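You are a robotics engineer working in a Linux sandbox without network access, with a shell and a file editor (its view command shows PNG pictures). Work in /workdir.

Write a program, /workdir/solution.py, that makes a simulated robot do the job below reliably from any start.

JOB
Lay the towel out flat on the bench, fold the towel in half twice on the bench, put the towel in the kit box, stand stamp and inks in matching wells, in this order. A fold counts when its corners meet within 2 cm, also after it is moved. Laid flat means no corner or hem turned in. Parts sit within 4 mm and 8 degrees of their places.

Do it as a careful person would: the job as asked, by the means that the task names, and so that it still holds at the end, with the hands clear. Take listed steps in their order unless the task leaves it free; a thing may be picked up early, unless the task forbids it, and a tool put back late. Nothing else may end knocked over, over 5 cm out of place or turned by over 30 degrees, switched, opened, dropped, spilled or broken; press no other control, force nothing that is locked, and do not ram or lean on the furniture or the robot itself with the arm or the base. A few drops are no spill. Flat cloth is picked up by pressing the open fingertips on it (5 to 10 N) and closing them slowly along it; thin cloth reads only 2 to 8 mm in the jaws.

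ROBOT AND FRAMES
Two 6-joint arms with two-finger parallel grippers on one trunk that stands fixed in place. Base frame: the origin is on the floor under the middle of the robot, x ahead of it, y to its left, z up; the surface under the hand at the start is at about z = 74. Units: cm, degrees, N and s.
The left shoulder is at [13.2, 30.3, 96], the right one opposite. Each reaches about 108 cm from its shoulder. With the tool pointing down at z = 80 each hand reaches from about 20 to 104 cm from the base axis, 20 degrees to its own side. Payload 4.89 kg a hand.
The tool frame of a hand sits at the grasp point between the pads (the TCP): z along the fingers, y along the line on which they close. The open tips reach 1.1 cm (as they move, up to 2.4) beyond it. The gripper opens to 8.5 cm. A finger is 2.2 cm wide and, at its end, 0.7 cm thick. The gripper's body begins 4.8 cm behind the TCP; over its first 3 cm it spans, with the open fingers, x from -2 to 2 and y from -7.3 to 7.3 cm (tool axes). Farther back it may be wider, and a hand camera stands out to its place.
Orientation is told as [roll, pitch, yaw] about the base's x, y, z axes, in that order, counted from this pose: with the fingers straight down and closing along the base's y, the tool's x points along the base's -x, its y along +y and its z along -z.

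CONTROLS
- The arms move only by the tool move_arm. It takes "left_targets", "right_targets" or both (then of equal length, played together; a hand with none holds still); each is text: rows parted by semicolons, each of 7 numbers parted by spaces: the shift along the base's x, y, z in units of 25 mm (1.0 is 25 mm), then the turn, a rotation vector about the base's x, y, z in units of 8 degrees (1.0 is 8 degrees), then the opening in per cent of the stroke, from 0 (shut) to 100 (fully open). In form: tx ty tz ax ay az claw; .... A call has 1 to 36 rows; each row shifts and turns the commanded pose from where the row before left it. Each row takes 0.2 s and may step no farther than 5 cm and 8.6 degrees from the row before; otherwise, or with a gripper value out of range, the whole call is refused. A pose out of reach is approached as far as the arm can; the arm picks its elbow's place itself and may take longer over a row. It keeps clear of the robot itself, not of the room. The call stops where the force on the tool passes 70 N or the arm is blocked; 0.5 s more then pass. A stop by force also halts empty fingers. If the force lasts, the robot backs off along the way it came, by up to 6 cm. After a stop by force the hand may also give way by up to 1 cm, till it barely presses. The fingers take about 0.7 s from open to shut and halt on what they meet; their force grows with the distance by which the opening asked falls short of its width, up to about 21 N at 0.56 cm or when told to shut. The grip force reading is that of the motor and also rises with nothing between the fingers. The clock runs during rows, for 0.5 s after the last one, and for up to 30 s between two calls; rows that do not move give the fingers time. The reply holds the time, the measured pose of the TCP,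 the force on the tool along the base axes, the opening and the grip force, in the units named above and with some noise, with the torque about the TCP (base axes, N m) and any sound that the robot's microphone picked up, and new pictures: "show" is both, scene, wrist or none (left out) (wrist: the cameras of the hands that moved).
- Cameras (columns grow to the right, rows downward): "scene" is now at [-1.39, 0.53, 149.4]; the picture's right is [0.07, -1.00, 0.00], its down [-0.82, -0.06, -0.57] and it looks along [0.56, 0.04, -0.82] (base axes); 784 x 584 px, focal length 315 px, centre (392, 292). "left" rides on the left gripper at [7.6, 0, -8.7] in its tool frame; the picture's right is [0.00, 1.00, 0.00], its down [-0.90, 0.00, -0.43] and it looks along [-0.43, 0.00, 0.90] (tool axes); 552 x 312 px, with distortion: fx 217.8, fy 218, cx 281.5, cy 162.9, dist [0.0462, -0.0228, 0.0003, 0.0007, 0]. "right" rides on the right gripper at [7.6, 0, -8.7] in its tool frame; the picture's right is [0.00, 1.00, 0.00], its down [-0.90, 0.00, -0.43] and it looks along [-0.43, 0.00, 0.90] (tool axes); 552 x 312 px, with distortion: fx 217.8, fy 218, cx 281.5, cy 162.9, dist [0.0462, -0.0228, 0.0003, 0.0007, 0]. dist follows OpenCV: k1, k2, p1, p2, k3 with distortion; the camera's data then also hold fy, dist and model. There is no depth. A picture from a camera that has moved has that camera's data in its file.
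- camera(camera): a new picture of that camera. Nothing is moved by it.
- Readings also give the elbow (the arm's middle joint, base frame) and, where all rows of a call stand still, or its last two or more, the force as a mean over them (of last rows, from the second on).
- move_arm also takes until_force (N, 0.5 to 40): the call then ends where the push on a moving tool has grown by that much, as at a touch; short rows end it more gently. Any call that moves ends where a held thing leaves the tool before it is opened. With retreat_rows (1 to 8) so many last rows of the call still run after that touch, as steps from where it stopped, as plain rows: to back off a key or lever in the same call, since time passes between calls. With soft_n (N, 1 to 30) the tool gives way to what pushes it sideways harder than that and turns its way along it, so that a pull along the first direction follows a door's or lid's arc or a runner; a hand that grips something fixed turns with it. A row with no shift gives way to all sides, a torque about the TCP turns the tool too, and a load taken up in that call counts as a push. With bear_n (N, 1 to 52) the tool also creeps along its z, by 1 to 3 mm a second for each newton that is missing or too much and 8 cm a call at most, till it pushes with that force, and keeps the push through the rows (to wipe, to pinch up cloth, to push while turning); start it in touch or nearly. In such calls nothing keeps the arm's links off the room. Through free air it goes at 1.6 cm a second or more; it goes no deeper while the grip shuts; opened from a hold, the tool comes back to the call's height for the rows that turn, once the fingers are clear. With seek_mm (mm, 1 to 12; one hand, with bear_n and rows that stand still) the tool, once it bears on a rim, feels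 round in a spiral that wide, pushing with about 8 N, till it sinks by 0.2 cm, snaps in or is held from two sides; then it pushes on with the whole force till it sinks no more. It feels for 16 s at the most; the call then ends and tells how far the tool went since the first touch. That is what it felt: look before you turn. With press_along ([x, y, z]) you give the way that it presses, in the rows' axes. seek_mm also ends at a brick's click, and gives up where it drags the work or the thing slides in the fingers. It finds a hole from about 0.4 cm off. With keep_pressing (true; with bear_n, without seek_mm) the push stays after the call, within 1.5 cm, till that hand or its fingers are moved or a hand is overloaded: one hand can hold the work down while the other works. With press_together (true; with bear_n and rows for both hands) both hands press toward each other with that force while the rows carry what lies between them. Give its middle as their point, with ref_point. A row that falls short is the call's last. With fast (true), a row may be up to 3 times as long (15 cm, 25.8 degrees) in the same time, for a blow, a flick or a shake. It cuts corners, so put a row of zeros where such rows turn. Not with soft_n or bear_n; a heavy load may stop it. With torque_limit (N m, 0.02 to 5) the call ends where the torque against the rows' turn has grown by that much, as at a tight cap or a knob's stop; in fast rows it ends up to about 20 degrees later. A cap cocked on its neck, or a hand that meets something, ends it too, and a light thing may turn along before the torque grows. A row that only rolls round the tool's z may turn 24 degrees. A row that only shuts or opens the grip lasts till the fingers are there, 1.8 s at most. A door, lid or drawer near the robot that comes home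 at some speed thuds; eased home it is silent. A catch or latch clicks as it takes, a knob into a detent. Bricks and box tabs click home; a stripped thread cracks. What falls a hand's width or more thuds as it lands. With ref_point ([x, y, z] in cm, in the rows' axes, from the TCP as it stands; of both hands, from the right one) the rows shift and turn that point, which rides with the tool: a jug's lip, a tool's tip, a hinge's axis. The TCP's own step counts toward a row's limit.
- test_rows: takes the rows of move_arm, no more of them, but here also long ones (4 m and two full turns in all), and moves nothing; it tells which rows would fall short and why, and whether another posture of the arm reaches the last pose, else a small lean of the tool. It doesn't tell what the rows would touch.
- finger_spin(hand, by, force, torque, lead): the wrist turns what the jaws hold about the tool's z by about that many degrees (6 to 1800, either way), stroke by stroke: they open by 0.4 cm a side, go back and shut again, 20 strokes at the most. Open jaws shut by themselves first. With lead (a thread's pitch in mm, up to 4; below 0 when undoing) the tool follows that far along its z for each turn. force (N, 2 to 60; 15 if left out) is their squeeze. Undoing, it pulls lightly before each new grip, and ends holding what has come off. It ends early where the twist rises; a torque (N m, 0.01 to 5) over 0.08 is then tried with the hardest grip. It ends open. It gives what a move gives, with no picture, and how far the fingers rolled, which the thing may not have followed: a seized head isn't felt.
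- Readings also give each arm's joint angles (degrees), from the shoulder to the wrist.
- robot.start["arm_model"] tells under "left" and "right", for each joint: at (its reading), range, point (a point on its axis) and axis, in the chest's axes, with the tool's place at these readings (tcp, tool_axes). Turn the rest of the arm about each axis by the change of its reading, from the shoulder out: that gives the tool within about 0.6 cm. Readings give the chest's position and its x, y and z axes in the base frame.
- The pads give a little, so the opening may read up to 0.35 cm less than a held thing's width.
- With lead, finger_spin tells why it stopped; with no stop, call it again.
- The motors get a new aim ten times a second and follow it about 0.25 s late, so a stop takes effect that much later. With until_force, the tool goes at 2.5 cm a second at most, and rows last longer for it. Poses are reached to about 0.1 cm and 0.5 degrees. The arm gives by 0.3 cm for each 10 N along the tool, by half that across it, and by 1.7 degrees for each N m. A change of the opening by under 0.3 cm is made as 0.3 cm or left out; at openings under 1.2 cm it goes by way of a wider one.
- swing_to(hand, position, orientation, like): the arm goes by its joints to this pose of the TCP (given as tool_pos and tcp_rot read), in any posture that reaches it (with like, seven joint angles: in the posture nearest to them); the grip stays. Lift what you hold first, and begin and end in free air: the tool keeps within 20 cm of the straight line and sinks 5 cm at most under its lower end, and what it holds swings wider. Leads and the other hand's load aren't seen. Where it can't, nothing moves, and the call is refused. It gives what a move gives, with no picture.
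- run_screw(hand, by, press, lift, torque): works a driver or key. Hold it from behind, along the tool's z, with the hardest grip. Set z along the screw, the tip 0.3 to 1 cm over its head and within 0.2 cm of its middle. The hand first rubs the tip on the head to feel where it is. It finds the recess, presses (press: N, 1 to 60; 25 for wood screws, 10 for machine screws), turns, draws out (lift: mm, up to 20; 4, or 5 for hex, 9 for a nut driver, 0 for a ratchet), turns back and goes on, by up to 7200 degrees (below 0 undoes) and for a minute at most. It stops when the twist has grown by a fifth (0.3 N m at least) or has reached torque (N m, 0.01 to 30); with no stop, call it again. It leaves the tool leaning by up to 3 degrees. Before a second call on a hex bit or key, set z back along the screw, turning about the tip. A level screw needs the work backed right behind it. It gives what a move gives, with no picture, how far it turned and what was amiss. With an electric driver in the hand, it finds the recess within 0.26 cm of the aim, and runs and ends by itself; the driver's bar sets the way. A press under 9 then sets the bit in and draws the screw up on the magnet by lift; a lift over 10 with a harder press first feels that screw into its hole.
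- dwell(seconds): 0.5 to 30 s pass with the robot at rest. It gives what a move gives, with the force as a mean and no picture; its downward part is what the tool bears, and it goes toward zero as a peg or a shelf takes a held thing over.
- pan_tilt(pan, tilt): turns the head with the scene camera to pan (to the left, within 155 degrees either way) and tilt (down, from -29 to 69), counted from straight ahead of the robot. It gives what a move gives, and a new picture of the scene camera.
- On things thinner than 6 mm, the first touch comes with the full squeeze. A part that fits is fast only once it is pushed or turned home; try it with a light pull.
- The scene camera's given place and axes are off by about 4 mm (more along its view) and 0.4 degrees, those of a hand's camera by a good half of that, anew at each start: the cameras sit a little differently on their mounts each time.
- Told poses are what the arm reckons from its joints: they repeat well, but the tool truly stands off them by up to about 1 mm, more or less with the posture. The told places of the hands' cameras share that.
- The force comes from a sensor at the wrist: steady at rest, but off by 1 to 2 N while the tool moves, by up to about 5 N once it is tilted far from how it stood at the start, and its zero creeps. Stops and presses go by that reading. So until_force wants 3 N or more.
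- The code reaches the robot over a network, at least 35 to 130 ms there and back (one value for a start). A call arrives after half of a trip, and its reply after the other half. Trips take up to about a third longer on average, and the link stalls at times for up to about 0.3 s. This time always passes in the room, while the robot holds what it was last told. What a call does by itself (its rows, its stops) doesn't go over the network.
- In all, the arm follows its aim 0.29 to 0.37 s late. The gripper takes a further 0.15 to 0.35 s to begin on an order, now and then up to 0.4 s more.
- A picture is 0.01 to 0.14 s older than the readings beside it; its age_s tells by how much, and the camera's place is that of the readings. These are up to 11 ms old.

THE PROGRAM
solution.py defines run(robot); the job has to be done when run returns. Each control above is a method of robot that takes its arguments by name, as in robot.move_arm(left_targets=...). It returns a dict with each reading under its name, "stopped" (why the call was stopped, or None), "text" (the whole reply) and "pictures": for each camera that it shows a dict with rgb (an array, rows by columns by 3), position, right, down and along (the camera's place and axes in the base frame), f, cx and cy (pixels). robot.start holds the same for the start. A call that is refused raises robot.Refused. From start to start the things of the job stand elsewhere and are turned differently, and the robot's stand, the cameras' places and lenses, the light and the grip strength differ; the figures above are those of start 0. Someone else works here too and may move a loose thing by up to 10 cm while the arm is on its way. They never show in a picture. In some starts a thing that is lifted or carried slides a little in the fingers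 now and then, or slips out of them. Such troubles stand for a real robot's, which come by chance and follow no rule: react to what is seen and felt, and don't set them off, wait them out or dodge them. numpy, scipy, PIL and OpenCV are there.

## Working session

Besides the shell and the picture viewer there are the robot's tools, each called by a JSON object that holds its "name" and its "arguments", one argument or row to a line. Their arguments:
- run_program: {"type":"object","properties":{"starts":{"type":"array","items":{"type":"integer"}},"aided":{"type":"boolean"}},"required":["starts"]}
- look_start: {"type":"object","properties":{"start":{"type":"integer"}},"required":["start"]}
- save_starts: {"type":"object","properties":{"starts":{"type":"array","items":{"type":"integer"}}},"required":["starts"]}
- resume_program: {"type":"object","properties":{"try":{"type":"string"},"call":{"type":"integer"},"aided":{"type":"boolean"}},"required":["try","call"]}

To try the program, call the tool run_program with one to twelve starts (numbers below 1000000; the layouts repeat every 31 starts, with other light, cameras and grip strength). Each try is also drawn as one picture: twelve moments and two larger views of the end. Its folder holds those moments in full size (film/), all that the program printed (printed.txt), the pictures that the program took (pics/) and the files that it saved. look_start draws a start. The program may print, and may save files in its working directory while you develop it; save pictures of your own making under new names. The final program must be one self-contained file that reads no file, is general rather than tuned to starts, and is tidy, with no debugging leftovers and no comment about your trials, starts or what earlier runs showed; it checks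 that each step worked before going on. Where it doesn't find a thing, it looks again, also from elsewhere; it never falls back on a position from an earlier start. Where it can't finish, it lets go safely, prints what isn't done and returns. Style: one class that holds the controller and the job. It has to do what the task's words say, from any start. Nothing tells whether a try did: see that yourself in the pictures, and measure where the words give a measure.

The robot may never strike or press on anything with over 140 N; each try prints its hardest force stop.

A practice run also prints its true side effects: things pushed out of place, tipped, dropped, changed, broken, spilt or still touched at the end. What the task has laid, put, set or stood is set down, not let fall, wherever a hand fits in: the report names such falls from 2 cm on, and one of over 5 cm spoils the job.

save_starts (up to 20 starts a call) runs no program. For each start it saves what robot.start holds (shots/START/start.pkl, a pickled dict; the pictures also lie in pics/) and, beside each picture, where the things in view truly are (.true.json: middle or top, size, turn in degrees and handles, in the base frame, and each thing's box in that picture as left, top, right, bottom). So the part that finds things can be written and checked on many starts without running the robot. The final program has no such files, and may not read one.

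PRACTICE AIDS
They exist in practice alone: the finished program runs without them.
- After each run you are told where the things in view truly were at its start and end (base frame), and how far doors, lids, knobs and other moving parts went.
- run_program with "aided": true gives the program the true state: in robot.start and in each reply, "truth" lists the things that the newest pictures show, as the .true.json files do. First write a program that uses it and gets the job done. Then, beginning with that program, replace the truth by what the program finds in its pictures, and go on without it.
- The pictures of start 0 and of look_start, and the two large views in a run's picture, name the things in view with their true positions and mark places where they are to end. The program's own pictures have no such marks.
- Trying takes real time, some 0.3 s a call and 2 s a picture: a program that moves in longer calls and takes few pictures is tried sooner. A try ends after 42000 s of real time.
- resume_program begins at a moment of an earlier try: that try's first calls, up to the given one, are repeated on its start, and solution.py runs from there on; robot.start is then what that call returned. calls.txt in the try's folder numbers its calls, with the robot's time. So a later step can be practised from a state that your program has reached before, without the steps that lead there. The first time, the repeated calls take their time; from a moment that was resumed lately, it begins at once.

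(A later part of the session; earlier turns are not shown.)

```bash
cd /workdir && cat src/40_towel_see.py src/55_smooth.py
```

```text
    # ------------------------------------------------------------------ seeing the towel

    def cloth_layers(self, picture):
        """The picture repainted in three layers: what is not wood, what surely is, and the stripes."""
        rgb = cv2.GaussianBlur(picture.rgb, (0, 0), 0.9)
        warmth = self.warmth(rgb)
        calm = cv2.GaussianBlur(warmth, (0, 0), 1.0)
        wood = ndimage.binary_erosion(calm > WOOD_WARMTH - 0.11)
        seeds = np.int32(wood + 2 * ndimage.binary_erosion(calm < WOOD_WARMTH - 0.28))
        relief = np.dstack([100 + 350 * warmth, 120 * np.log(rgb[..., 2] + 30) - 430, 0 * warmth])
        labels = cv2.watershed(np.uint8(np.clip(relief, 0, 255)), seeds)[1:-1, 1:-1]
        cloth = np.pad((labels == 2) + 0.5 * (labels < 0), 1, mode="edge")
        layers = np.float32(np.dstack([cloth, wood, np.log(picture.rgb[..., 0] + 10)]))
        return SimpleNamespace(**{**vars(picture), "rgb": layers})

    def silhouette(self, pictures, near, half, cell):
        """The towel's outline from above, and where it runs out of sight; None if it isn't seen."""
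        grid = self.grid_around(near, half, cell, BENCH_Z + 0.25)
        inside = self.on_bench(grid.points)
        cloth, weights, weave = 0.0, 0.0, 0.0
        for picture in pictures:
            layers, valid = self.sample(self.cloth_layers(picture), grid.points)
            top = np.uint8(inside > 3.5)
            wood = cv2.findNonZero(np.uint8(valid & (layers[..., 1] > 0.5) & (inside > -4)))
            if wood is not None:
                cv2.fillConvexPoly(top, cv2.convexHull(wood), 1)
            ray = grid.points - picture.position
            weight = valid * ray[..., 2] ** 4 / (ray ** 2).sum(axis=2) ** 4
            cloth += weight * layers[..., 0] * top
            weights += weight
            weave += weight * self.weave_of(layers, cell)
        mask = ndimage.binary_fill_holes(self.largest(self.tidied(cloth > 0.5 * weights, 1, 1)))
        area = mask.sum() * cell ** 2
        if area < 0.7 * half:
            return None
        contour = max(cv2.findContours(np.uint8(mask), cv2.RETR_EXTERNAL, cv2.CHAIN_APPROX_NONE)[0],
                      key=len)[:, 0, ::-1]
        outline = self.evened(grid.origin + cell * contour)
        unseen = np.pad(weights[1:-1, 1:-1] == 0, 1, constant_values=True)
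        unseen = np.float32(ndimage.binary_dilation(unseen, iterations=4))
        return SimpleNamespace(outline=outline, cut=self.read(grid, unseen, outline) > 0, area=area,
                               centre=grid.points[mask][:, :2].mean(axis=0), grid=grid,
                               pictures=pictures,
                               weave=ndimage.gaussian_filter(weave, 1.5 / cell))

    def weave_of(self, layers, cell):
        """Which way the stripes run, as complex numbers whose phase is four times their angle."""
        slope = np.dstack(np.gradient(cv2.GaussianBlur(layers[..., 2], (0, 0), 0.2 / cell))) @ [1, 1j]
        within = cv2.erode(np.uint8(layers[..., 0] > 0.5), self.disc(round(0.9 / cell)))
        return within * abs(slope) * np.exp(4j * np.angle(slope))

    def runs_with_weave(self, shape, start, end):
        """Near 1 if the stripes beside a line follow it all the way, as by an uncovered hem."""
        line, aside = np.linspace(start, end, 24)[3:-3], self.leftward(self.unit(end - start))
        weave = self.read(shape.grid, shape.weave, [line + 2.5 * aside, line - 2.5 * aside])
        agreement = weave * np.exp(-4j * np.radians(self.heading(end - start)))
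        return float((agreement.real / (abs(weave) + 0.03 * abs(weave).max() + 1e-30)).mean(axis=1).max())

    @staticmethod
    def evened(contour):
        """A closed contour, smoothed, running anticlockwise in even steps."""
        if cv2.contourArea(np.float32(contour), oriented=True) < 0:
            contour = contour[::-1]
        contour = ndimage.gaussian_filter1d(contour, 1.0, axis=0, mode="wrap")
        contour = np.vstack([contour, contour[0]])
        way = np.concatenate([[0], np.cumsum(np.linalg.norm(np.diff(contour, axis=0), axis=1))])
        steps = np.arange(0, way[-1], OUTLINE_STEP)
        return np.column_stack([np.interp(steps, way, column) for column in contour.T])

    def tips_of(self, shape):
        """The points of an outline, each with its outward way and how like a corner it is."""
        def arms(length):
            count = round(length / OUTLINE_STEP)
            return (self.unit(np.roll(shape.outline, sign * count, axis=0) - shape.outline)
                    for sign in (1, -1))

        def angles(length):
            back, on = arms(length)
            return np.degrees(np.arctan2(*back.T[::-1]) - np.arctan2(*on.T[::-1])) % 360

        angle = (angles(1.4) + angles(3.0)) / 2
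        out = self.unit(np.subtract(*arms(3.0)) @ [[0, 1], [-1, 0]])
        span = round(5 / OUTLINE_STEP)
        peaks = ((angle == ndimage.minimum_filter1d(angle, span, mode="wrap")) & (angle < 160)
                 & ~ndimage.maximum_filter1d(shape.cut, span, mode="wrap"))
        return [SimpleNamespace(point=shape.outline[i], out=out[i], angle=angle[i], hem=None,
                                blunt=np.clip((0.6 * angle[i] + 0.4 * wide - 100) / 25, 0, 3))
                for i, wide in zip(np.flatnonzero(peaks), angles(8.0)[peaks])]

    def look_at(self, target, distance, yaws=(-90, 0, 90)):
        """A picture of a place on the bench, by the left hand unless that is far from it."""
        spans = {hand: self.gap(target, self.arms[hand].base) for hand in HANDS}
        hand = "left" if 30 < spans["left"] < max(85, spans["right"] + 8) else "right"
        self.travel({hand: self.viewpoint(hand, target, distance, yaws)}, opening=STROKE)
        return self.picture(hand)

    def find_towel(self, distance=52):
        """The whole outline of the towel, from as many pictures as that takes."""
        near = self.towel_near
        for _ in range(2):
            pictures, target = [], near + [0.0, (distance - 36) / 2]
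            for _ in range(4):
                pictures.append(self.look_at(target, distance))
                shape = self.silhouette(pictures, near, 55, 0.15)
                if shape is None or shape.cut.sum() < 4:
                    break
                hidden = shape.outline[shape.cut]
                worst = max(hidden, key=lambda p: min(self.gap(p, one.position) for one in pictures))
                target = 0.7 * worst + 0.3 * shape.centre
            if shape is not None:
                self.towel_near = shape.centre
                return shape
            near = self.map_room().towel
        raise RuntimeError("the towel was not found")

    def overhead(self, hand, point, height):
        """The pose whose camera stands straight above a point, or as nearly as the arm allows."""
        outward = self.unit(point - self.arms[hand].base[:2])
        for strain in range(50):
            pose = self.at(point, 0.0, self.site.angle - 90 * SIDE[hand], 3 * min(strain, 12) * outward)
            pose[:3] = np.append(point - max(strain - 12, 0) * outward, BENCH_Z + height)
            pose[:3] -= self.turn_of(pose).apply(CAMERA_MOUNT)
            if self.posture(hand, pose).spare > 1.2:
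                break
        return pose

    def scan(self, shape):
        """An outline seen anew from above its corners, where raised cloth can't hide a gap."""
        pictures, corners = list(shape.pictures), self.corners_of(shape)
        for pair in corners.values():
            self.travel({hand: self.overhead(hand, corner.point + corner.aside, 25)
                         for hand, corner in pair.items()}, opening=STROKE)
            pictures += map(self.picture, HANDS)
        return self.silhouette(pictures, shape.centre, 36, 0.1) or shape

    def box_round(self, shape):
        """The rectangle along an outline's sides, anticlockwise from far left, and its flaws."""
        outline = shape.outline
        rough = self.evened_corners(cv2.boxPoints(cv2.minAreaRect(np.float32(outline))))
        sides = []
        for start, end in zip(rough, np.roll(rough, -1, axis=0)):
            along = self.unit(end - start)
            way, depth = ((outline - start) @ np.column_stack([along, self.leftward(along)])).T
            own = outline[(way > 3) & (way < self.gap(start, end) - 3) & (depth < depth.max() / 2)]
            if len(own) < 10:
                return None
            sides.append(cv2.fitLine(np.float32(own), cv2.DIST_HUBER, 0.2, 0.01, 0.01).reshape(2, 2))
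        corners = np.array([self.crossing(sides[i - 1], sides[i]) for i in range(4)])
        far_left = (corners - shape.centre) @ (self.site.ahead + 0.6 * self.site.left)
        corners = np.roll(corners, -far_left.argmax(), axis=0)
        strays = [cv2.pointPolygonTest(np.float32(corners), tuple(point), True) for point in outline]
        return SimpleNamespace(
            corners=corners, sides=np.linalg.norm(np.roll(corners, -1, axis=0) - corners, axis=1),
            missing=np.array([np.linalg.norm(outline - corner, axis=1).min() for corner in corners]),
            stray=np.abs(strays).max())

    @staticmethod
    def evened_corners(corners):
        return corners if cv2.contourArea(corners, oriented=True) > 0 else corners[::-1]

    @staticmethod
    def crossing(first, second):
        """Where two lines, each a direction and a point, meet."""
        way = np.linalg.lstsq(np.column_stack([first[0], -second[0]]), second[1] - first[1],
                              rcond=None)[0]
        return np.array(first[1] + way[0] * first[0], float)

    def corners_of(self, shape):
        """The corners of the rectangle round an outline, as tips by side and by hand."""
        box, corners = self.box_round(shape), {"near": {}, "far": {}}
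        if box is None:
            raise RuntimeError("the towel has lost its shape")
        for rank, (side, hand) in enumerate((("far", "left"), ("near", "left"),
                                             ("near", "right"), ("far", "right"))):
            before, point, after = box.corners[(rank + np.arange(-1, 2)) % 4]
            aside, ahead = self.unit(point - np.roll([before, after], rank, axis=0))
            corners[side][hand] = SimpleNamespace(point=point, aside=aside, ahead=ahead,
                                                  out=self.unit(aside + ahead),
                                                  size=box.missing[rank])
        return corners

    def misfit(self, shape, deep, wide):
        """How far an outline is from a rectangle of this size on the site: in sides, in corners."""
        box = self.box_round(shape)
        if box is None:
            return np.inf, np.inf
        return abs(box.sides - [deep, wide, deep, wide]).max(), max(box.stray, box.missing.max())


    # ------------------------------------------------------------------ smoothing

    def smooth_out(self, shape, tolerance):
        """Brush out turned edges while that helps.  Gives the outline, and whether it is flat."""
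        totals = []
        if not self.well_placed(shape) and self.slide(shape):
            shape = self.find_towel()
        for swing in (0, 38, -38, 0, None):
            shape = self.scan(shape)
            flaws = self.flaws_of(shape)
            worst = max(flaw.size for pair in flaws for flaw in pair.values())
            totals.append(worst)
            stalled = swing is None or len(totals) > 2 and totals[-1] > 0.8 * totals[-3]
            if worst < 0.85 or stalled or not self.lies_open(shape):
                break
            for pair in flaws:
                self.brush({hand: flaw for hand, flaw in pair.items() if flaw.size > 0.8}, LAYER, swing)
            shape = self.find_towel()
        return shape, worst < tolerance

    def well_placed(self, shape):
        """Whether an open towel lies clear on the bench, with its far corners ready to be pinched."""
        room = min(self.clearance(shape.outline).min(), self.on_bench(shape.outline).min() - 1)
        return self.gap(shape.centre, self.site.centre) < 1.5 or (
            room > 0.5 and self.plan_pair(self.corners_of(shape)["far"]) is not None)

    def flaws_of(self, shape):
        """How much cloth an open towel lacks at its corners and on its sides, in pairs by hand."""
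        box, flaws = self.box_round(shape), list(self.corners_of(shape).values())
        lacks = np.maximum(np.tile([TOWEL_SHORT, TOWEL_LONG], 2) - box.sides - 0.6, 0)
        for i, corner in enumerate(box.corners):
            along = self.unit(box.corners[i - 3] - corner)
            out, lack = -self.leftward(along), (lacks[i - 1] + lacks[i - 3]) / 2
            way, notch = ((shape.outline - corner) @ np.column_stack([along, -out])).T
            off_middle = abs(way - box.sides[i] / 2)
            own = (off_middle < box.sides[i] / 2 - 6) & (notch < 12)
            worst = np.argmax(np.where(own, notch - 0.02 * off_middle, -np.inf))
            point = corner + way[worst] * along + lack * out
            hand = min(HANDS, key=lambda hand: self.gap(point, self.arms[hand].base))
            flaws.append({hand: SimpleNamespace(point=point, out=out, size=0.8 * (notch[worst] + lack))})
        return flaws

    def pressings(self, hand, points):
        """The ways for the shut fingertips to go from point to point on the bench without turning."""
        now, heading = self.pose(hand)[3], self.heading(points[1] - points[0])
        lean = 1.05 * max((self.leaned(hand, self.at(point, BENCH_Z + 2, 0.0))[4:6] for point in points),
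                          key=np.linalg.norm)
        for turn in (-90, 90, 0, 180):
            pose = self.unwound(hand, self.at(points[0], BENCH_Z, heading + turn, lean))
            pose[2] += abs(self.turn_of(pose).as_matrix()[2, :2]) @ FINGERTIP_HALVES
            last = self.shifted(pose, points[1] - points[0])
            if all(self.comfortable(hand, end, 0.4) and self.headroom(end, 0.0) > 0.6
                   for end in (pose, last)):
                yield SimpleNamespace(pose=pose, last=last,
                                      cost=(turn % 180 == 0) + abs(pose[3] - now) / 300)

    def hover(self, stands, height):
        self.travel({hand: self.raised(stand.pose, height) for hand, stand in stands.items()},
                    over=BENCH_Z + 8, opening=0.0)

    def brush(self, flaws, thickness, swing=0):
        """Lay standing cloth outward with a fingertip that skims along and lands on its edge.

        The finger only presses once it stands still: dragged under load, the cloth stretches askew.
        """
        options = {}
        for hand, flaw in flaws.items():
            way = self.toward(self.heading(flaw.out) + SIDE[hand] * swing)
            line = flaw.point - flaw.out - np.outer(np.linspace(min(5 + 1.6 * flaw.size, 13), 0, 14), way)
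            line = list(takewhile(lambda point: self.elbow_room(point) > 1.7, line))
            found = list(self.pressings(hand, [line[0], line[-1]])) if len(line) > 6 else []
            if found:
                options[hand] = found
        stands = self.cheapest(options, 0.0) if options else None
        if stands:
            self.hover(stands, 3.0)
            self.move({hand: [self.raised(stand.last + back * (stand.pose - stand.last), thickness + height)
                              for back, height in BRUSH_STROKE] for hand, stand in stands.items()},
                      step=0.8, ease=1)
            self.lift(stands, 7)

    def slide(self, shape):
        """Press on both ends of the open towel and slide it onto the site.  False if it can't."""
        corners = self.box_round(shape).corners
        middle, left = corners.mean(axis=0), self.unit([1, 1, -1, -1] @ corners)
        leading = np.sign((self.site.centre - middle) @ self.site.ahead)
        for lead, half in product((9 * leading, 0, -9 * leading), (18, 13)):
            places = {hand: [middle - lead * self.leftward(left) + SIDE[hand] * half * left,
                             self.on_site(lead, SIDE[hand] * half)] for hand in HANDS}
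            stands = self.cheapest({hand: list(self.pressings(hand, places[hand])) for hand in HANDS}, 0.0)
            if stands:
                self.hover(stands, 0.9)
                shares = np.pad(np.linspace(0, 1, 14), (4, 1), "edge")
                self.send({hand: self.rows_along(hand, self.pose(hand) + np.outer(shares, stand.last - stand.pose))
                           for hand, stand in stands.items()}, bear_n=4, press_along=[0, 0, -1])
                self.lift(HANDS, 7)
                self.towel_near = self.site.centre
                return True
        return False
```

```bash
cd /workdir && cat src/50_towel_hold.py
```

```text
    # ------------------------------------------------------------------ handling cloth

    def plan_grips(self, tips, bite=BITES[0], held=None):
        """The best way to pinch a tip with each of these hands, beside those `held`; or None."""
        options = {hand: list(self.grips_on(hand, tip, bite)) for hand, tip in tips.items()}
        options.update({hand: [grip] for hand, grip in (held or {}).items()})
        return self.cheapest(options, bite + 0.8)

    def grips_on(self, hand, tip, bite):
        """The ways to pinch a tip that leave the wrist free to turn it as far as planned.

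        One finger stands on the cloth and the other sweeps the tip toward it.
        """
        now, hem = self.pose(hand)[3], tip.hem
        swings = {swing: abs(swing) / 30 for swing in (0, 15, -15, 30, -30, 42, -42)}
        if hem and hem.plain and hem.out @ tip.out > 0.45:
            swings[self.wrap(self.heading(hem.out) - self.heading(tip.out))] = -0.5
        for swing, oddness in swings.items():
            out = self.toward(self.heading(tip.out) + swing)
            across, turns, slant = self.leftward(out), np.zeros(2), 0.0
            if hem:
                slant = np.clip(np.degrees(np.arcsin(SIDE[hand] * out @ hem.left)), 0, 60)
                turns += hem.turn + self.wrap(self.heading(hem.out) - self.heading(out))
                turns[1] -= SIDE[hand] * slant
            inset = 2.2 * np.sin(np.radians(swing)) * min(abs(swing) / 45, 1)
            middle = tip.point + inset * across - (bite - 0.8) / 2 * out
            for pose in self.stances(hand, middle, out, 2.0, bite + 0.8):
                twist = abs(self.posture(hand, pose).twist + turns).max()
                if twist < WRIST_RANGE:
                    cost = (oddness + (np.hypot(*pose[4:6]) / 30) ** 2 + twist / 600
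                            + abs(pose[3] - now) / 900)
                    yield SimpleNamespace(pose=pose, out=out, bite=bite, cost=cost, tip=tip, slant=slant,
                                          hung_yaw=pose[3] + turns[0], last_yaw=pose[3] + turns[1])

    def stances(self, hand, middle, out, roll, opening):
        """The poses that set both fingertips on the bench round a point, one further `out`."""
        feet = middle + np.outer((-1, 0, 1), (opening / 2 + 0.4) * out)
        if max(self.elbow_room(feet).min(), self.depth_in_bay(feet).min()) < 1.7:
            return
        across = self.leftward(out)
        across *= np.sign(across @ (middle - self.arms[hand].base[:2]))
        for yaw in self.heading(out) + np.array([-90, 90]):
            lean = 0
            while lean < MAX_LEAN:
                heel = min(lean / 12, 1.0) * across
                pose = self.at(middle + heel, BENCH_Z, yaw, lean * across - roll * out)
                easy = self.comfortable(hand, self.shifted(pose, z=BENCH_Z + 2))
                if easy and self.headroom(pose, opening) > 0.5:
                    yield self.unwound(hand, pose)
                lean += 10 if easy or not lean else 2

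    def close_up(self, grips):
        """For each hand, a closer look at the tip that it is about to pinch."""
        poses = {hand: self.viewpoint(hand, grip.tip.point - grip.tip.out, 22, [grip.pose[3]])
                 for hand, grip in grips.items()}
        self.travel(poses, over=BENCH_Z + 8, opening=STROKE)
        return {hand: self.same_tip(self.silhouette([self.picture(hand)], grip.tip.point, 13, 0.07),
                                    grip.tip) for hand, grip in grips.items()}

    def same_tip(self, shape, tip):
        """The tip of a closer view that answers to one seen before."""
        tips = [other for other in (self.tips_of(shape) if shape else [])
                if self.gap(other.point, tip.point) < 4.0 and other.out @ tip.out > 0.2]
        if not tips:
            raise RuntimeError("the towel is not where it was")
        same = min(tips, key=lambda other: other.blunt + self.gap(other.point, tip.point) / 3)
        same.hem = tip.hem
        return same

    def pinch(self, grips, thickness=0.0):
        """Press the open fingertips on the cloth and shut them, the inner one staying in place."""
        self.touch_down({hand: grip.pose for hand, grip in grips.items()},
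                        {hand: grip.bite + 0.8 for hand, grip in grips.items()})
        force, rows = (10, 10) if thickness else (8, 7)
        self.stroke({hand: grip.out for hand, grip in grips.items()}, 0.0, force, (4, rows, 3),
                    thickness)
        self.lift(grips, 3.0 if thickness else 1.5, step=1.0)

    def touch_down(self, poses, openings):
        """Bring the hands over these poses and lower each until its fingertips rest there."""
        self.opening.update(openings)
        self.travel({hand: self.shifted(pose, z=BENCH_Z + 2.8) for hand, pose in poses.items()},
                    over=BENCH_Z + 9)
        for hand, pose in poses.items():
            self.move({hand: [self.shifted(pose, z=BENCH_Z - 1.2)]}, step=0.4, ease=1, until_force=3.5)

    def stroke(self, ways, opening, force, timing, thickness=0.0):
        """Bear on the cloth and move the jaws, one finger staying put and one going its way.

        `timing` counts the rows before, during and after the jaws' motion.
        """
        before, during, after = timing
        rows = {}
        for hand, way in ways.items():
            widths = np.linspace(self.opening[hand], opening, during + 1)
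            widths = np.pad(widths, (before, after), "edge")
            shifts = widths / 2 - 0.005 * (-1) ** np.arange(len(widths))
            sinking = self.shortening(np.maximum(widths, widths[0]))
            changes = np.column_stack([np.outer(shifts, way), -sinking, 0 * widths,
                                       -np.outer(self.roll_over(thickness, widths), way)])
            rows[hand] = self.rows_along(hand, self.pose(hand) + changes - changes[0])
            rows[hand][:, 6] = 100 * widths[1:] / STROKE
            self.opening[hand] = opening
        self.send(rows, bear_n=force)

    @staticmethod
    def roll_over(step, opening):
        """The roll that sets the outer fingertip lower than the inner one by this step."""
        return np.minimum(np.degrees(step / (opening + 0.7)), 16 * abs(step))

    @staticmethod
    def shortening(opening):
        """How far the fingertips draw back as the jaws open."""
        return 1.3 * (np.maximum(opening, 0) / STROKE) ** 2.5

    def lift(self, hands, by, **options):
        return self.move({hand: [self.raised(self.pose(hand), by)] for hand in hands}, **options)

    def stance(self, hand, middle, out, opening, roll=0.0):
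        """The most upright stance that leaves the wrist free to turn both ways; or None."""
        now = self.pose(hand)[3]
        poses = [pose for pose in self.stances(hand, middle, out, roll, opening)
                 if abs(self.posture(hand, pose).twist) < 125]
        return min(poses, key=lambda pose: np.hypot(*pose[4:6]) + abs(pose[3] - now) / 30,
                   default=None)

    def holding(self):
        return [hand for hand in HANDS if self.opening[hand] == 0 and self.width(hand) > 0.06]

    def carry(self, paths, **options):
        """A move with cloth in the hands, which must still be there afterwards."""
        self.go(paths, **options)
        if set(paths) - set(self.holding()):
            raise RuntimeError("the towel slipped from a hand")

    def laying_pose(self, hand, point, z, yaw, out):
        """A pose for setting an edge down with the fingers sloping along the cloth."""
        other = OTHER[hand]
        beside = self.parked(other)
        if other in self.holding():
            beside = self.shifted(self.risen(other, z), point - self.pose(hand)[:2], z)
        for slope in (35, 28, 20, 10, 0):
            pose = self.leaned(hand, self.at(point, z, yaw, -slope * out))
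            if (not self.posture(hand, pose).cramped
                    and self.room_between({hand: pose, other: beside}) > ARM_GAP
                    and min(self.headroom(self.shifted(pose, by), 1.6) for by in (0, 2 * out)) > 0.7):
                break
        return pose

    def release(self, outs, draw=3.5):
        """Open the hands and draw them out from under the cloth."""
        self.set_jaws(outs, 1.6)
        poses = {hand: self.pose(hand) for hand in outs}
        self.move({hand: [self.shifted(pose, (draw - 1) * outs[hand], pose[2] + 0.5),
                          self.shifted(pose, draw * outs[hand], pose[2] + 3),
                          self.at(pose[:2] + draw * outs[hand], BENCH_Z + 8, pose[3])]
                   for hand, pose in poses.items()}, step=2.5)
        self.shake_off(outs)

    def release_corners(self):
        """Let go of two laid corners; one that is held doubled is left standing, not tucked under."""
        outs = {hand: self.toward(self.pose(hand)[3] + 90) for hand in HANDS}
        outs = {hand: -np.sign(out @ self.site.ahead) * out for hand, out in outs.items()}
        doubled = [hand for hand in HANDS if self.width(hand) > DOUBLED]
        if doubled:
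            self.move({hand: [self.at(self.pose(hand)[:2] + 0.7 * outs[hand], BENCH_Z + 0.5,
                                      self.pose(hand)[3])] for hand in doubled})
        self.release({hand: out * (hand not in doubled) for hand, out in outs.items()})

    def shake_off(self, hands):
        """Open wide before rising, so that no cloth stays draped on a finger."""
        self.set_jaws(hands, STROKE)
        self.lift(hands, 5)

    def put_down(self):
        """Lower whatever cloth is held onto a free part of the bench and take the hands away."""
        hands = self.holding()
        if len(hands) == 2 and self.pose("right")[2] > BENCH_Z + 20:
            self.set_jaws([hands.pop()], STROKE)
        paths = {hand: [self.shifted(self.pose(hand), z=BENCH_Z + 3)] for hand in hands}
        if len(hands) == 1 and self.pose(hands[0])[2] > BENCH_Z + 20:
            pose, points = self.pose(hands[0]), self.bench.grid.points[..., :2]
            cost = np.linalg.norm(points - pose[:2], axis=2)
            cost += 9 * np.maximum(14 - np.minimum(self.bench.clear, self.bench.inside), 0)
            for hand in {"left", *hands}:
                cost += 9 * np.maximum(np.linalg.norm(points - self.arms[hand].base[:2], axis=2) - 90, 0)
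            above = self.at(points.reshape(-1, 2)[cost.argmin()], BENCH_Z + 50, pose[3])
            paths = {hands[0]: [above, self.shifted(above, z=BENCH_Z + 4)]}
            self.towel_near = above[:2]
            self.make_way(hands[0], paths[hands[0]])
        if hands:
            self.move(paths, step=3.0, ease=6)
        self.set_jaws(HANDS, 3.0)
        self.move({hand: [self.risen(hand, BENCH_Z + 8)] for hand in HANDS})
        self.shake_off(HANDS)

    # ------------------------------------------------------------------ laying the towel flat

    def lay_flat(self):
        """Work on the towel until its outline is the whole rectangle, and give that outline."""
        areas, laid, tolerance = [], [], 1.1
        for _ in range(30):
            try:
                shape = self.find_towel()
                if self.lies_open(shape):
                    if laid:
                        self.brush(self.corners_of(shape)["near"], LAYER)
                    shape, flat = self.smooth_out(shape, tolerance)
                    if flat:
                        return shape
                    tolerance = min(tolerance + 0.1, 1.4)
                areas.append(shape.area)
                stuck = len(areas) > 4 and max(areas[-4:]) < 1.03 * max(areas[:-4])
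                grips = None if stuck and not self.lies_open(shape) else self.best_pair(shape, laid)
                if grips:
                    laid = self.spread(grips)
                else:
                    areas, laid = [], []
                    self.draw_out(shape)
            except RuntimeError:
                self.put_down()
        raise RuntimeError("the towel would not lie flat")

    def lies_open(self, shape):
        sides, corners = self.misfit(shape, TOWEL_SHORT, TOWEL_LONG)
        return sides < 4.5 and corners < 5 and shape.area > 0.89 * TOWEL_LONG * TOWEL_SHORT

    def draw_out(self, shape):
        """Take the likeliest corner in the left hand and trail the towel out from it."""
        def cost(grip):
            return (grip.tip.angle / 30 + 0.3 * grip.cost + 2 * self.misses_at(grip.tip)
                    - self.gap(grip.tip.point, shape.centre) / 8)

        grips = [grip for tip in self.tips_of(shape) if self.clearance(tip.point) > 1.5
                 for grip in self.grips_on("left", tip, BITES[0])]
        if grips:
            self.take({"left": min(grips, key=cost)}, BITES[1:])
            self.trail()
        else:
            self.fetch(shape)

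    def fetch(self, shape):
        """Take the towel by its middle and set it down where its corners can be got at."""
        grips = [self.edge_grip(hand, shape.centre + 3 * out, out, 6.0, 0.0)
                 for hand in HANDS for out in self.toward(np.arange(0, 180, 30)).T]
        grip = min(filter(None, grips), key=lambda grip: np.hypot(*grip.pose[4:6]), default=None)
        if grip is None:
            raise RuntimeError("the towel is out of reach")
        self.pinch({grip.hand: grip})
        self.lift([grip.hand], 45, step=3.0)
        self.put_down()

    def misses_at(self, tip):
        return sum(self.gap(tip.point, point) < 3 for point in self.misses)

    def take(self, grips, bites=BITES, firm=0.155):
        """Look closely and pinch, again where a hand gets no firm hold.  Gives the grips made."""
        held = {}
        for bite in bites:
            self.misses += [grip.tip.point for hand, grip in grips.items() if hand not in held]
            tips = self.close_up({hand: grip for hand, grip in grips.items() if hand not in held})
            grips = self.plan_grips(tips, bite, held)
            if grips is None:
                break
            self.pinch({hand: grips[hand] for hand in tips})
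            held = {hand: grip for hand, grip in grips.items()
                    if self.width(hand) > (firm if bite == bites[0] else 0.115)}
            if len(held) == len(grips):
                self.misses = []
                return grips
            self.release({hand: grip.out for hand, grip in grips.items() if hand not in held})
        raise RuntimeError("a corner could not be pinched")

    def trail(self):
        """Let the towel hang from the left hand, then lay it in a line toward the right one."""
        def merit(line):
            spans = {hand: np.linalg.norm(line - arm.base[:2], axis=1)
                     for hand, arm in self.arms.items()}
            room = np.minimum(self.clearance(line), self.on_bench(line) + 1) - TRAIL_WIDTHS
            return 0.25 * self.gap(line[0], line[-1]) + min(
                2, room.min(), 90 - spans["left"][0], 95 - spans["left"][-1], 95 - spans["right"][-1])

        heads = [self.on_site(ahead, left) for ahead in (-9, -4, 1, 6) for left in (-29, -25, -21)]
        ways = [length * self.toward(self.site.angle + turn)
                for turn in (90, 80, 100, 70, 110, 60, 50) for length in (57, 52, 46)]
        tail, *_, head = max((np.linspace(head + way, head, len(TRAIL_WIDTHS))
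                              for way in ways for head in heads), key=merit)
        start = self.pose("left")
        yaw = start[3] + np.clip(self.wrap(self.heading(head - tail) + 90 - start[3], 180), -60, 60)
        yaw = np.clip(yaw, -130, 110)
        high = BENCH_Z + TOWEL_DIAGONAL + 8
        rise = [self.shifted(start, z=high), self.at(tail, high, yaw), self.at(tail, high - 8, yaw)]
        self.make_way("left", rise + [self.at(head, BENCH_Z + 1.5, yaw)])
        self.carry({"left": rise}, step=4.0, ease=6)
        self.carry({"left": [self.at(head, BENCH_Z + 1.5, yaw)]}, step=3.0, ease=5)
        self.release({"left": self.unit(head - tail)})
        self.towel_near = self.site.centre

    def plan_pair(self, tips, plain=False):
        """Grips on the two ends of what may be a hem, or plainly is one; or None."""
        left = self.unit(tips["left"].point - tips["right"].point)
        out = self.leftward(left)
        hem = SimpleNamespace(left=left, plain=plain and HEM_GRIPS,
                              out=out if (tips["left"].out + tips["right"].out) @ out > 0 else -out,
                              turn=self.wrap(self.heading(self.site.left) - self.heading(left)))
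        return self.plan_grips({hand: SimpleNamespace(**{**vars(tip), "hem": hem})
                                for hand, tip in tips.items()})

    def doubt(self, shape, first, second):
        """How unlikely two tips are to be the ends of a long hem or, less useful, of a diagonal."""
        span, share = self.gap(first.point, second.point), shape.area / (TOWEL_LONG * TOWEL_SHORT)
        beside = (shape.outline - first.point) @ self.leftward(self.unit(second.point - first.point))
        as_hem = (max(TOWEL_LONG - 4 - span, 3 * (span - TOWEL_LONG - 0.5), 0) / 4
                  + max(min(beside.max(), -beside.min()) - 3, 0) / (16 if share > 0.5 else 6)
                  + 1.6 * (0.7 - self.runs_with_weave(shape, first.point, second.point))
                  + 2 * (share < 0.33))
        as_diagonal = 1.7 + 2 * (share > 0.5) + max(TOWEL_DIAGONAL - 7 - span, 0) / 4
        return min(as_hem, as_diagonal) + sum(0.8 * tip.blunt + 0.2 * self.misses_at(tip)
                                              for tip in (first, second))

    def best_pair(self, shape, laid):
        """Grips on the two most promising tips, and rather not on those that were just laid."""
        options, wide_open = [], shape.area > 0.65 * TOWEL_LONG * TOWEL_SHORT
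        for ends in combinations([tip for tip in self.tips_of(shape) if tip.angle < 147], 2):
            first, second = (tip.point for tip in ends)
            again = laid and all(min(self.gap(tip.point, p) for p in laid) < 6 for tip in ends)
            if (self.gap(first, second) > TOWEL_SHORT + 3
                    or wide_open and abs((first - second) @ self.site.left) > TOWEL_SHORT - 2):
                nearness = (shape.centre - (first + second) / 2) @ self.site.ahead
                doubt = self.doubt(shape, *ends) + wide_open * nearness / 20 + 1.5 * bool(again)
                options.append((doubt, ends))
        best, least = None, 4.5
        for doubt, ends in sorted(options, key=lambda option: option[0]):
            for left, right in permutations(ends):
                if doubt > least or self.unit(left.point - right.point) @ self.site.left < -0.2:
                    continue
                grips = self.plan_pair({"left": left, "right": right}, wide_open)
                if grips:
                    cost = doubt + 0.1 * sum(grip.cost for grip in grips.values())
                    if cost < least:
                        best, least = grips, cost
        return best

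    def tauten(self, most, shares):
        """Draw the hands apart until the cloth pulls.  Gives the span at which it is just taut."""
        across = (self.pose("left") - self.pose("right"))[:2]
        extra = most * self.unit(across) - across
        self.move({hand: [self.shifted(self.pose(hand), SIDE[hand] * share * extra)]
                   for hand, share in shares.items()},
                  step=0.4 * max(shares.values()) ** 1.5, ease=1, until_force=3)
        return self.gap(*map(self.pose, HANDS)) - 1.2

    def spread(self, grips):
        """Hang the towel from two corners, pull it taut, and lay it on the site toward the robot.

        Gives the places where the corners were laid.
        """
        grips = self.take(grips)
        starts = {hand: self.pose(hand) for hand in HANDS}
        span = self.gap(*starts.values()) - 1.5

        def abreast(ahead, z, span, aside=0.0):
            return {hand: self.at(self.on_site(ahead, aside + SIDE[hand] * span / 2), BENCH_Z + z,
                                  grips[hand].hung_yaw) for hand in HANDS}

        hung = abreast(0, TOWEL_SHORT + 4, span, min(span - TOWEL_LONG + 4, 0) / 2)
        self.carry({hand: [self.shifted(0.8 * starts[hand] + 0.2 * hung[hand], z=BENCH_Z + 20), hung[hand]]
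                    for hand in HANDS}, step=3.5, ease=6)
        span = self.tauten(TOWEL_DIAGONAL, {"left": 1.0, "right": 0.0})
        if self.holding() == ["left"] or (span < TOWEL_SHORT and len(self.holding()) == 2):
            self.set_jaws(["right"], STROKE)
            self.trail()
            return []
        drop = TOWEL_SHORT - 2 if span < TOWEL_LONG else TOWEL_LONG * TOWEL_SHORT / TOWEL_DIAGONAL
        near = TOWEL_SHORT / 2 - drop
        reserve = np.clip(self.on_bench(self.on_site(TOWEL_SHORT / 2, 0)), 3.5, 6.5)
        self.carry({hand: [pose] for hand, pose in abreast(near + drop + reserve, drop + 1.5, span).items()},
                   step=3.0, ease=6)
        paths = {}
        for hand, grip in grips.items():
            places = [self.on_site(near, SIDE[hand] * half) for half in np.arange(span / 2, 12, -0.5)]
            place = next((p for p in places if min(self.clearance(p), self.on_bench(p)) > 3.5), places[-1])
            out = -self.toward(self.site.angle - SIDE[hand] * grip.slant)
            last = self.laying_pose(hand, place, BENCH_Z + 1.0, grip.last_yaw, out)
            halfway = self.shifted((self.pose(hand) + last) / 2, -1.5 * self.site.ahead)
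            paths[hand] = [halfway, self.shifted(last, 2.0 * self.site.ahead, BENCH_Z + 3.0), last]
        self.carry(paths, step=2.5, ease=3)
        self.release_corners()
        self.towel_near = self.site.centre
        return [path[-1] for path in paths.values()]
```

```bash
cd /workdir && cat src/60_fold.py; cat dev/harness.py dev/gaps.py
```

```text
    # ------------------------------------------------------------------ folding

    def inspect(self, long, short, tolerance):
        """The outline of the folded towel, which has to be a clean rectangle of this size."""
        shape = self.find_towel(20 + 0.68 * long)
        if min(max(self.misfit(shape, *size)) for size in permutations((long, short))) > tolerance:
            raise RuntimeError("the towel's corners don't meet")
        return shape

    def fold_lengthwise(self, shape):
        """Bring the far hem over onto the near one, taut so that it can't roll under."""
        corners = self.corners_of(shape)
        grips, goals = self.plan_pair(corners["far"], True), corners["near"]
        if grips is None:
            raise RuntimeError("the far corners are out of reach")
        grips = self.take(grips, FOLDING_BITES, 0.115)
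        starts = {hand: self.pose(hand) for hand in HANDS}
        self.carry({hand: [self.shifted(start, 2 * goals[hand].ahead, BENCH_Z + 5.5)]
                    for hand, start in starts.items()}, step=2.0)
        span = self.tauten(TOWEL_LONG + 0.5, dict.fromkeys(HANDS, 0.5))
        left, right = (goals[hand].point - 2 * np.cos(np.radians(grips[hand].slant)) * goals[hand].ahead
                       for hand in HANDS)
        paths = {}
        for hand, goal in goals.items():
            place = (left + right) / 2 + SIDE[hand] * span / 2 * self.unit(left - right)
            start = self.shifted(starts[hand], (span - self.gap(*starts.values())) / 2 * goal.aside)
            out = self.toward(self.heading(goal.ahead) - SIDE[hand] * grips[hand].slant)
            last = self.laying_pose(hand, place, BENCH_Z + 1.2, grips[hand].last_yaw, out)
            paths[hand] = [self.shifted((1 - part) * start + part * last, z=BENCH_Z + height)
                           for part, height in FOLDING_ARC]
        self.carry(paths, step=2.0)
        self.release_corners()
        self.towel_near = shape.centre + TOWEL_SHORT / 4 * goals["left"].ahead
        self.brush(self.corners_of(self.find_towel())["near"], 2 * LAYER)

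    def edge_grip(self, hand, point, out, bite, thickness):
        """A grip on an edge of the folded towel; or None."""
        pose = self.stance(hand, point - (bite - 0.8) / 2 * out, out, bite + 0.8,
                           self.roll_over(thickness, bite + 0.8))
        if pose is None:
            return None
        return SimpleNamespace(hand=hand, pose=pose, out=out, bite=bite, thickness=thickness,
                               anchor=point - bite * out)

    def take_edge(self, grip, least):
        """Pinch an edge.  If the jaws hold less than this, smooth it out again and give False."""
        self.pinch({grip.hand: grip}, grip.thickness)
        if self.width(grip.hand) > least:
            return True
        self.lift([grip.hand], -3.5, step=0.4, ease=1, until_force=3.5)
        self.stroke({grip.hand: grip.out}, 7.0, 4, (0, 8, 5))
        self.lift([grip.hand], 9)
        return False

    def crosswise_plans(self, shape, bite):
        """The ways for one hand to take either end of the strip over to the other end."""
        corners = self.corners_of(shape)
        ends = {end: (corners["near"][end].point + corners["far"][end].point) / 2 for end in HANDS}
        for hand, end in product(HANDS, HANDS):
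            out, stack = self.unit(ends[end] - ends[OTHER[end]]), corners["near"][OTHER[end]]
            grip = self.edge_grip(hand, ends[end], out, bite, 2 * LAYER)
            if grip is None:
                continue
            goal = ends[OTHER[end]] + (bite - 0.2) * out + 0.2 * stack.ahead
            last = self.laying_pose(hand, goal, BENCH_Z + 1.8, grip.pose[3], -out)
            path = [self.at((grip.anchor + goal) / 2, BENCH_Z + PAD_LONG - bite + 1.4, last[3]),
                    self.at(goal + 3.1 * out, BENCH_Z + 6.5, last[3], last[4:6] / 2), last]
            if self.gap(last, goal) < 0.1 and all(self.workable(hand, pose, 1.6)
                                                  for pose in (grip.pose, last)):
                cost = (np.hypot(*grip.pose[4:6]) + np.linalg.norm(last[4:6] - 35 * out)
                        + 8 * out @ self.unit(shape.centre - self.box.bay))
                yield SimpleNamespace(grip=grip, path=path, stack=stack, cost=cost)

    def fold_crosswise(self, tolerance):
        """Fold the strip end over end.  Gives the heading of the new crease from the middle."""
        for bite in (4.8, 5.4, 4.4):
            shape = self.inspect(TOWEL_LONG, PAD_SHORT, tolerance)
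            plan = min(self.crosswise_plans(shape, bite), key=lambda plan: plan.cost, default=None)
            if plan and self.take_edge(plan.grip, 0.235):
                hand, out = plan.grip.hand, plan.grip.out
                self.make_way(hand, plan.path)
                self.carry({hand: plan.path[:1]}, step=2.0, ease=3)
                self.carry({hand: plan.path[1:]}, step=1.5, ease=3)
                self.release({hand: -out}, draw=5.5)
                self.towel_near = shape.centre - PAD_LONG / 2 * out
                plan.stack.size = 2.0
                self.brush({hand: plan.stack}, 4 * LAYER,
                           0.7 * SIDE[hand] * self.wrap(self.heading(-out) - self.heading(plan.stack.out)))
                return self.heading(out)
        raise RuntimeError("the end of the folded towel could not be pinched")

    # ------------------------------------------------------------------ into the box

    def box_towel(self, heading, tolerance):
        """Slide the towel behind the box, then draw it by its crease over the wall into the bay.

        It never hangs free, so its layers stay as they are.
        """
        bites = CREASE_BITES
        for _ in range(8):
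            self.find_box()
            placing = self.placing(self.inspect(PAD_LONG, PAD_SHORT, tolerance), heading)
            ready, heading = self.ready_placing(placing[2]), placing[2]
            plan = self.plan_entry(placing, bites[0])
            if plan is None or self.gap(placing, ready) > 2.5 or abs(heading - ready[2]) > 7:
                heading = self.shove(self.route(placing, ready))
            elif self.take_edge(plan.grip, 0.14):
                return self.draw_in(plan, tolerance)
            else:
                bites = np.roll(bites, -1)
        raise RuntimeError("the towel could not be brought to the box")

    def placing(self, shape, heading):
        """Middle (x, y) and heading of the folded towel, which heads roughly this way."""
        corners = self.box_round(shape).corners
        sides = np.roll(corners, -1, axis=0) - corners
        turns = [self.wrap(self.heading(way) - heading) for way in sides - np.roll(sides, 2, axis=0)]
        return np.append(corners.mean(axis=0), heading + min(turns, key=abs))

    def ready_placing(self, heading):
        """Where the towel has to lie, crease toward the box, for a hand to draw it in."""
        away = self.box.along * np.sign(self.box.along @ self.box.bay)
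        heading += self.wrap(self.heading(-away) - heading)
        for gap, aside in product((7.5, 8.5, 6.5, 5.0, 3.5), (0, -2, 2, -4, 4)):
            middle = self.box.bay + (BOX_HALF + gap + PAD_LONG / 2) * away + aside * self.box.across
            if all(self.plan_entry(np.append(middle + error * away, heading), 2.0)
                   for error in (0.5, -0.5)):
                return np.append(middle, heading)
        raise RuntimeError("no hand reaches behind the box")

    def plan_entry(self, placing, bite):
        """A grip on the crease, and the pose in which it is laid in the bay; or None."""
        out = self.toward(placing[2])
        inward = self.box.along * np.sign(self.box.along @ out)
        goal = self.box.bay + (PAD_LONG / 2 - bite - 2.2) * inward
        grips = [self.edge_grip(hand, placing[:2] + PAD_LONG / 2 * out, out, bite, 4 * LAYER)
                 for hand in HANDS]
        plans = []
        for grip, slope in product(filter(None, grips), (25, 15, 5, -5)):
            yaw = grip.pose[3] + self.wrap(self.heading(inward) - placing[2])
            last = self.at(goal, TRAY_Z + 1.5, yaw, -slope * inward)
            if self.workable(grip.hand, last, 1.6):
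                plans.append(SimpleNamespace(grip=grip, last=last, inward=inward,
                                             cost=3 * np.hypot(*grip.pose[4:6]) - slope))
        return min(plans, key=lambda plan: plan.cost, default=None)

    def route(self, start, goal):
        """Placings that lead the folded towel to a goal, round whatever stands in between."""
        def cost(route):
            ahead = self.toward(route[:, 2]).T
            rim = route[:, None, :2] + RIM * [PAD_LONG, PAD_SHORT] @ np.stack(
                [ahead, self.leftward(ahead.T).T], axis=1)
            margin = np.minimum(self.clearance(rim), self.on_bench(rim)).min(axis=1)
            span = np.min([np.linalg.norm(route[:, :2] + 7 * ahead - arm.base[:2], axis=1)
                           for arm in self.arms.values()], axis=0)
            return (5 * np.maximum(3 - margin, 0).sum() + max(span.max(), 90)
                    + 0.2 * np.linalg.norm(np.diff(rim, axis=0), axis=2).mean(axis=1).sum())

        vias = [(start + goal) / 2 + [x, y, share * (goal[2] - start[2])] for x, y, share
                in product(range(-6, 31, 3), range(-24, 25, 6), (0, -0.5, -0.25, 0.25, 0.5))]
        return min((np.vstack([np.linspace(start, via, 7), np.linspace(via, goal, 7)[1:]])
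                    for via in vias), key=cost)

    def plan_shove(self, route):
        """The hand, and its poses, that follow most of a route without shifting on the towel."""
        best = SimpleNamespace(merit=-np.inf)
        for lean, forward, turn, hand in product((0, 15, -15, 27, -27, 38, -38), (0, 4, 7.5),
                                                 range(0, 360, 30), HANDS):
            strain = abs(lean) / 14 + forward / 10
            if (len(route) - strain > best.merit
                    and forward + 4.4 * abs(np.sin(np.radians(turn))) < 10):
                poses = (self.at(placing[:2] + forward * self.toward(placing[2]), BENCH_Z + 1.5,
                                 placing[2] + turn, lean * self.toward(placing[2] + turn))
                         for placing in route)
                poses = list(takewhile(lambda pose: self.workable(hand, pose, 8.0), poses))
                twists = [self.posture(hand, pose).twist for pose in poses]
                if (len(poses) > 1 and len(poses) - strain > best.merit
                        and abs(np.diff(twists)).max() < 90):
                    best = SimpleNamespace(merit=len(poses) - strain, hand=hand, poses=poses)
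        if best.merit == -np.inf:
            raise RuntimeError("no hand can slide the towel")
        return best.hand, best.poses

    def shove(self, route):
        """Press two spread fingertips on the towel and slide it.  Gives its new heading."""
        hand, poses = self.plan_shove(route)
        self.make_way(hand, poses)
        self.touch_down({hand: poses[0]}, {hand: 8.0})
        z = self.pose(hand)[2]
        self.move({hand: [self.shifted(pose, z=z) for pose in poses[1:]]}, step=1.5, bear_n=5)
        self.lift([hand], 9)
        reached = min(range(len(poses)), key=lambda i: np.linalg.norm(
            np.append(poses[i][:2] - self.pose(hand)[:2], self.wrap(poses[i][3] - self.pose(hand)[3]) / 5)))
        self.towel_near = route[reached, :2]
        return route[reached, 2]

    def draw_in(self, plan, tolerance):
        """Draw the pinched towel over the wall, lay it in the bay, and see that it lies there."""
        hand, start = plan.grip.hand, self.pose(plan.grip.hand)
        path = [self.at(start[:2] + plan.inward, BENCH_Z + 7, start[3], -25 * plan.inward),
                self.shifted(plan.last, -3 * plan.inward, BENCH_Z + 6), plan.last]
        self.make_way(hand, path)
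        self.carry({hand: path}, step=1.2, ease=3)
        self.release({hand: plan.inward}, draw=1.4)
        self.towel_near = self.box.bay
        self.find_box()
        shape = self.inspect(PAD_LONG, PAD_SHORT, tolerance + 1.5)
        if self.depth_in_bay(shape.outline).min() < -1.0:
            raise RuntimeError("the towel hangs over the wall of the box")


import builtins, pickle, time, sys, traceback
np.set_printoptions(precision=1, suppress=True, linewidth=200)
def log(*a):
    with open('log.txt','a') as f: builtins.print(*a,file=f)
def r1(v): return np.round(np.asarray(v,float),1).tolist()
class Dev(KitJob):
    def __init__(self, robot):
        super().__init__(robot); self.n=0; self.truth={}; self.t0=time.time(); self.note(robot.start,'start')
    def note(self,r,control):
        for t in r.get('truth') or []: self.truth[t['name']+('_top' if 'top' in t else '')]=t
        with open('states.pkl','ab') as f: pickle.dump((self.n,control,{k:v for k,v in self.state.items() if k not in('pictures','truth')},dict(self.truth),dict(self.mount_error)),f)
    limit=1000
    def call(self, control, **kw):
        if self.state['time']-self.robot.start['time']>self.limit: raise TimeoutError('late')
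        names=[f.name for f in traceback.extract_stack()[:-1] if f.name not in('call','send','move','go','run','<module>','<dictcomp>','<listcomp>','picture','wrapper') and hasattr(self,f.name)]
        try: r=super().call(control,**kw)
        except self.robot.Refused as e:
            log('REFUSED',control,'/'.join(names),str(e)[:200]); raise
        self.n+=1; self.note(r,control); s=self.state
        hands=[h for h in HANDS if h+'_targets' in kw]
        log(f"{self.n} t{s['time']:.0f} r{time.time()-self.t0:.0f}",'/'.join(names[-3:]),kw.get('camera',''),*[f"{h[0]}{r1(self.pose(h))} F{r1(s[h+'_force'])} w{s[h+'_grip_width']}".replace(', ',',') for h in hands],(r.get('stopped') or '')[:90] if hands else '')
        if 'seek_mm' in kw: log('   ',[l for l in r['text'].split('\n') if 'touch' in l or 'felt' in l or 'drag' in l])
        if getattr(self,'watch',None) and hands: t=self.truth[self.watch]; log('      ',t['centre'],t['yaw'],t['tilt'],self.truth['kit box']['centre'],self.truth['kit box']['yaw'],np.round(self.pose('right'),2).tolist(),s['right_torque'])
        return r
    def tw(self,tag=''):
        t=self.truth.get('towel')
        if t: log('   TOWEL',tag,str(t['own_corners']).replace(', ',','),t['lies_open'],t['top_z'])
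    def keep(self,name,obj):
        pickle.dump(obj,open(name+'.pkl','wb'))
def guarded(f):
    def run(robot):
        j=Dev(robot)
        try: f(j)
        except Exception: log(traceback.format_exc()); print('EXC',traceback.format_exc()[-120:])
    return run
def traced(name):
    f=getattr(KitJob,name)
    def wrapper(self,*a,**k):
        self.keep('ctx%03d'%self.n,{x:v for x,v in vars(self).items() if x in('bench','box','parts','site','towel_near','mount_error','done')}) if name in('find_towel',) else None
        try: r=f(self,*a,**k)
        except RuntimeError as e: log('>>',name,'FAILED at',self.n,str(e)[:90]); raise
        if name in('find_towel','scan'):
            b=self.box_round(r); t=self.truth.get('towel',{})
            if b and t and r.area>1400:
                K=np.array(t['own_corners']); W=self.unit(np.roll(b.corners,-1,0)-b.corners); o=[]
                for i,c in enumerate(b.corners):
                    k=K[np.linalg.norm(K[:,:2]-c,axis=1).argmin()]; o.append(r1([(k[:2]-c)@W[i],-(k[:2]-c)@W[i-1],k[2]-74.1,b.missing[i]]))
                log('>> CORN',name,self.n,str(o).replace(' ',''))
            log('>> SEEN',self.n,'area',round(r.area/16.27),'true',t.get('lies_open'),*([b.sides,b.missing,round(b.stray,1)] if b else []),'Z',*([np.array(t['own_corners'])[:,2]-74.1,np.linalg.norm(np.diff(np.array(t['own_corners']+t['own_corners'][:1])[:,:2],axis=0),axis=1)] if t else []))
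            self.draw(r,f'v{self.n:03d}')
        elif name=='pinch':
            K=np.array(self.truth['towel']['own_corners']) if 'towel' in self.truth else np.zeros((1,3)); out=[]
            for h,g in a[0].items():
                d=K-self.pose(h)[:3]; i=np.linalg.norm(d,axis=1).argmin()
                out+=[h[0],'w',self.width(h),'c%d'%i,np.array([d[i,:2]@g.out,d[i,:2]@self.leftward(g.out),d[i,2]]),'lean',round(np.hypot(*g.pose[4:6])),'sl',round(getattr(g,'slant',0)),'sw',round(self.wrap(self.heading(g.out)-self.heading(getattr(g,'tip',g).out)))]
            log('>> pinch',self.n,*out)
        elif name in('release','put_down'): self.tw()
        if name=='brush' and not a[0]: return r
        if name in('trail','spread','put_down','slide','brush','scan'): log('>>',name,'done',self.n)
        return r
    setattr(Dev,name,wrapper)
for name in('find_towel','pinch','release','spread','draw_out','trail','put_down','slide','brush','scan'): traced(name)
def _sil(self,pictures,*a):
    self.last=pictures; return KitJob.silhouette(self,pictures,*a)
def _draw(self,shape,name):
    g=self.grid_around(shape.centre,36,0.2,74.25); W=0; I=0
    for p in self.last:
        rgb,v=self.sample(p,g.points); ray=g.points-p.position; w=(v*(ray[...,2]**2/(ray**2).sum(2))**16)[...,None]; W=W+w; I=I+w*rgb
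    im=np.clip(I/(W+1e-30),0,255).astype(np.uint8)[::-1,::-1,::-1].copy()
    px=lambda p:tuple(int(round(v)) for v in (len(im)-1-(np.asarray(p)[:2]-g.origin)/g.cell)[::-1])
    for p,c in zip(shape.outline[::4],shape.cut[::4]): cv2.circle(im,px(p),0,(0,0,255) if c else (0,255,0))
    for t in self.tips_of(shape):
        if t.angle<140: cv2.putText(im,str(round(t.angle)),px(t.point+3*t.out+[-1,2]),0,.35,(0,0,160))
    for i,c in enumerate(self.truth.get('towel',{}).get('own_corners',[])): cv2.circle(im,px(c),3,(255,0,255))
    cv2.putText(im,name,(3,12),0,.45,(0,0,0)); cv2.imwrite(name+'.png',im)
Dev.silhouette=_sil; Dev.draw=_draw
def resumed(f):
    """for resume_program: finds the earlier try by its start state and restores the job's memory"""
    def run(robot):
        import zlib,base64
        saved=pickle.loads(zlib.decompress(base64.b64decode(SAVED)))
        key=min(saved,key=lambda k:abs(saved[k][0]['time']-robot.start['time'])*0.05+np.linalg.norm(np.subtract(saved[k][0]['left_tool_pos'],robot.start['left_tool_pos']))+np.linalg.norm(np.subtract(saved[k][0]['right_tool_pos'],robot.start['right_tool_pos'])))
        st,ctx=saved[key]
        robot.start.setdefault('arm_model',st['arm_model'])
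        for k,v in st.items(): robot.start.setdefault(k,v)
        j=Dev(robot); vars(j).update(ctx); j.key=key; log('>> resumed',key)
        j.bench.grid=j.grid(ROOM,0.5,BENCH_Z); j.bench.inside=np.minimum(np.float32(j.bench.inside),j.bench.grid.points[...,0]-20); j.bench.clear=np.float32(j.bench.clear)
        for h in HANDS:
            if j.width(h)<1: j.opening[h]=0.0
        try: f(j)
        except Exception: log(traceback.format_exc()); print('EXC',traceback.format_exc()[-120:])
    return run
def gaps(j,tag):
    if 'towel' not in j.truth: return
    K=np.array(j.truth['towel']['own_corners']); d=lambda a,b:round(float(np.linalg.norm(K[a]-K[b])),1)
    A=np.array([[*j.site.ahead,0],[*j.site.left,0],[0,0,1]]); low=K[:,2].argmin()
    log('>> GAP',tag,j.n,'03/12',d(0,3),d(1,2),*(['01/23',d(0,1),d(2,3),'02/13',d(0,2),d(1,3),str(r1((K-[*K[low,:2],74.1])@A.T)).replace(' ','')] if d(0,1)<25 else [r1(A@(K[0]-K[3])),r1(A@(K[1]-K[2]))]),'top',round(j.truth['towel']['top_z']-74,1))
def after(name,tag,look=False):
    f=getattr(Dev,name)
    def wrapper(self,*a,**k):
        if self.phase and name=='release':
            for h in a[0]: self.call('camera',camera=h)
            gaps(self,self.phase+'.hold'); log('>> w',*[(h[0],self.width(h),0) for h in a[0]])
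        r=f(self,*a,**k)
        if self.phase:
            if look:
                for h in a[0]: self.call('camera',camera=h)
            gaps(self,self.phase+'.'+tag)
            if name=='find_towel':
                b=self.box_round(r); log('>> BOX',self.n,b.sides,b.missing,round(b.stray,1))
            if name=='pinch': log('>> w',*[(h[0],self.width(h),float(g.bite),round(np.hypot(*g.pose[4:6]))) for h,g in a[0].items()])
        return r
    setattr(Dev,name,wrapper)
Dev.phase=''
after('release','rel',True); after('find_towel','see'); after('pinch','pin',True)
after('brush','br',True)
```

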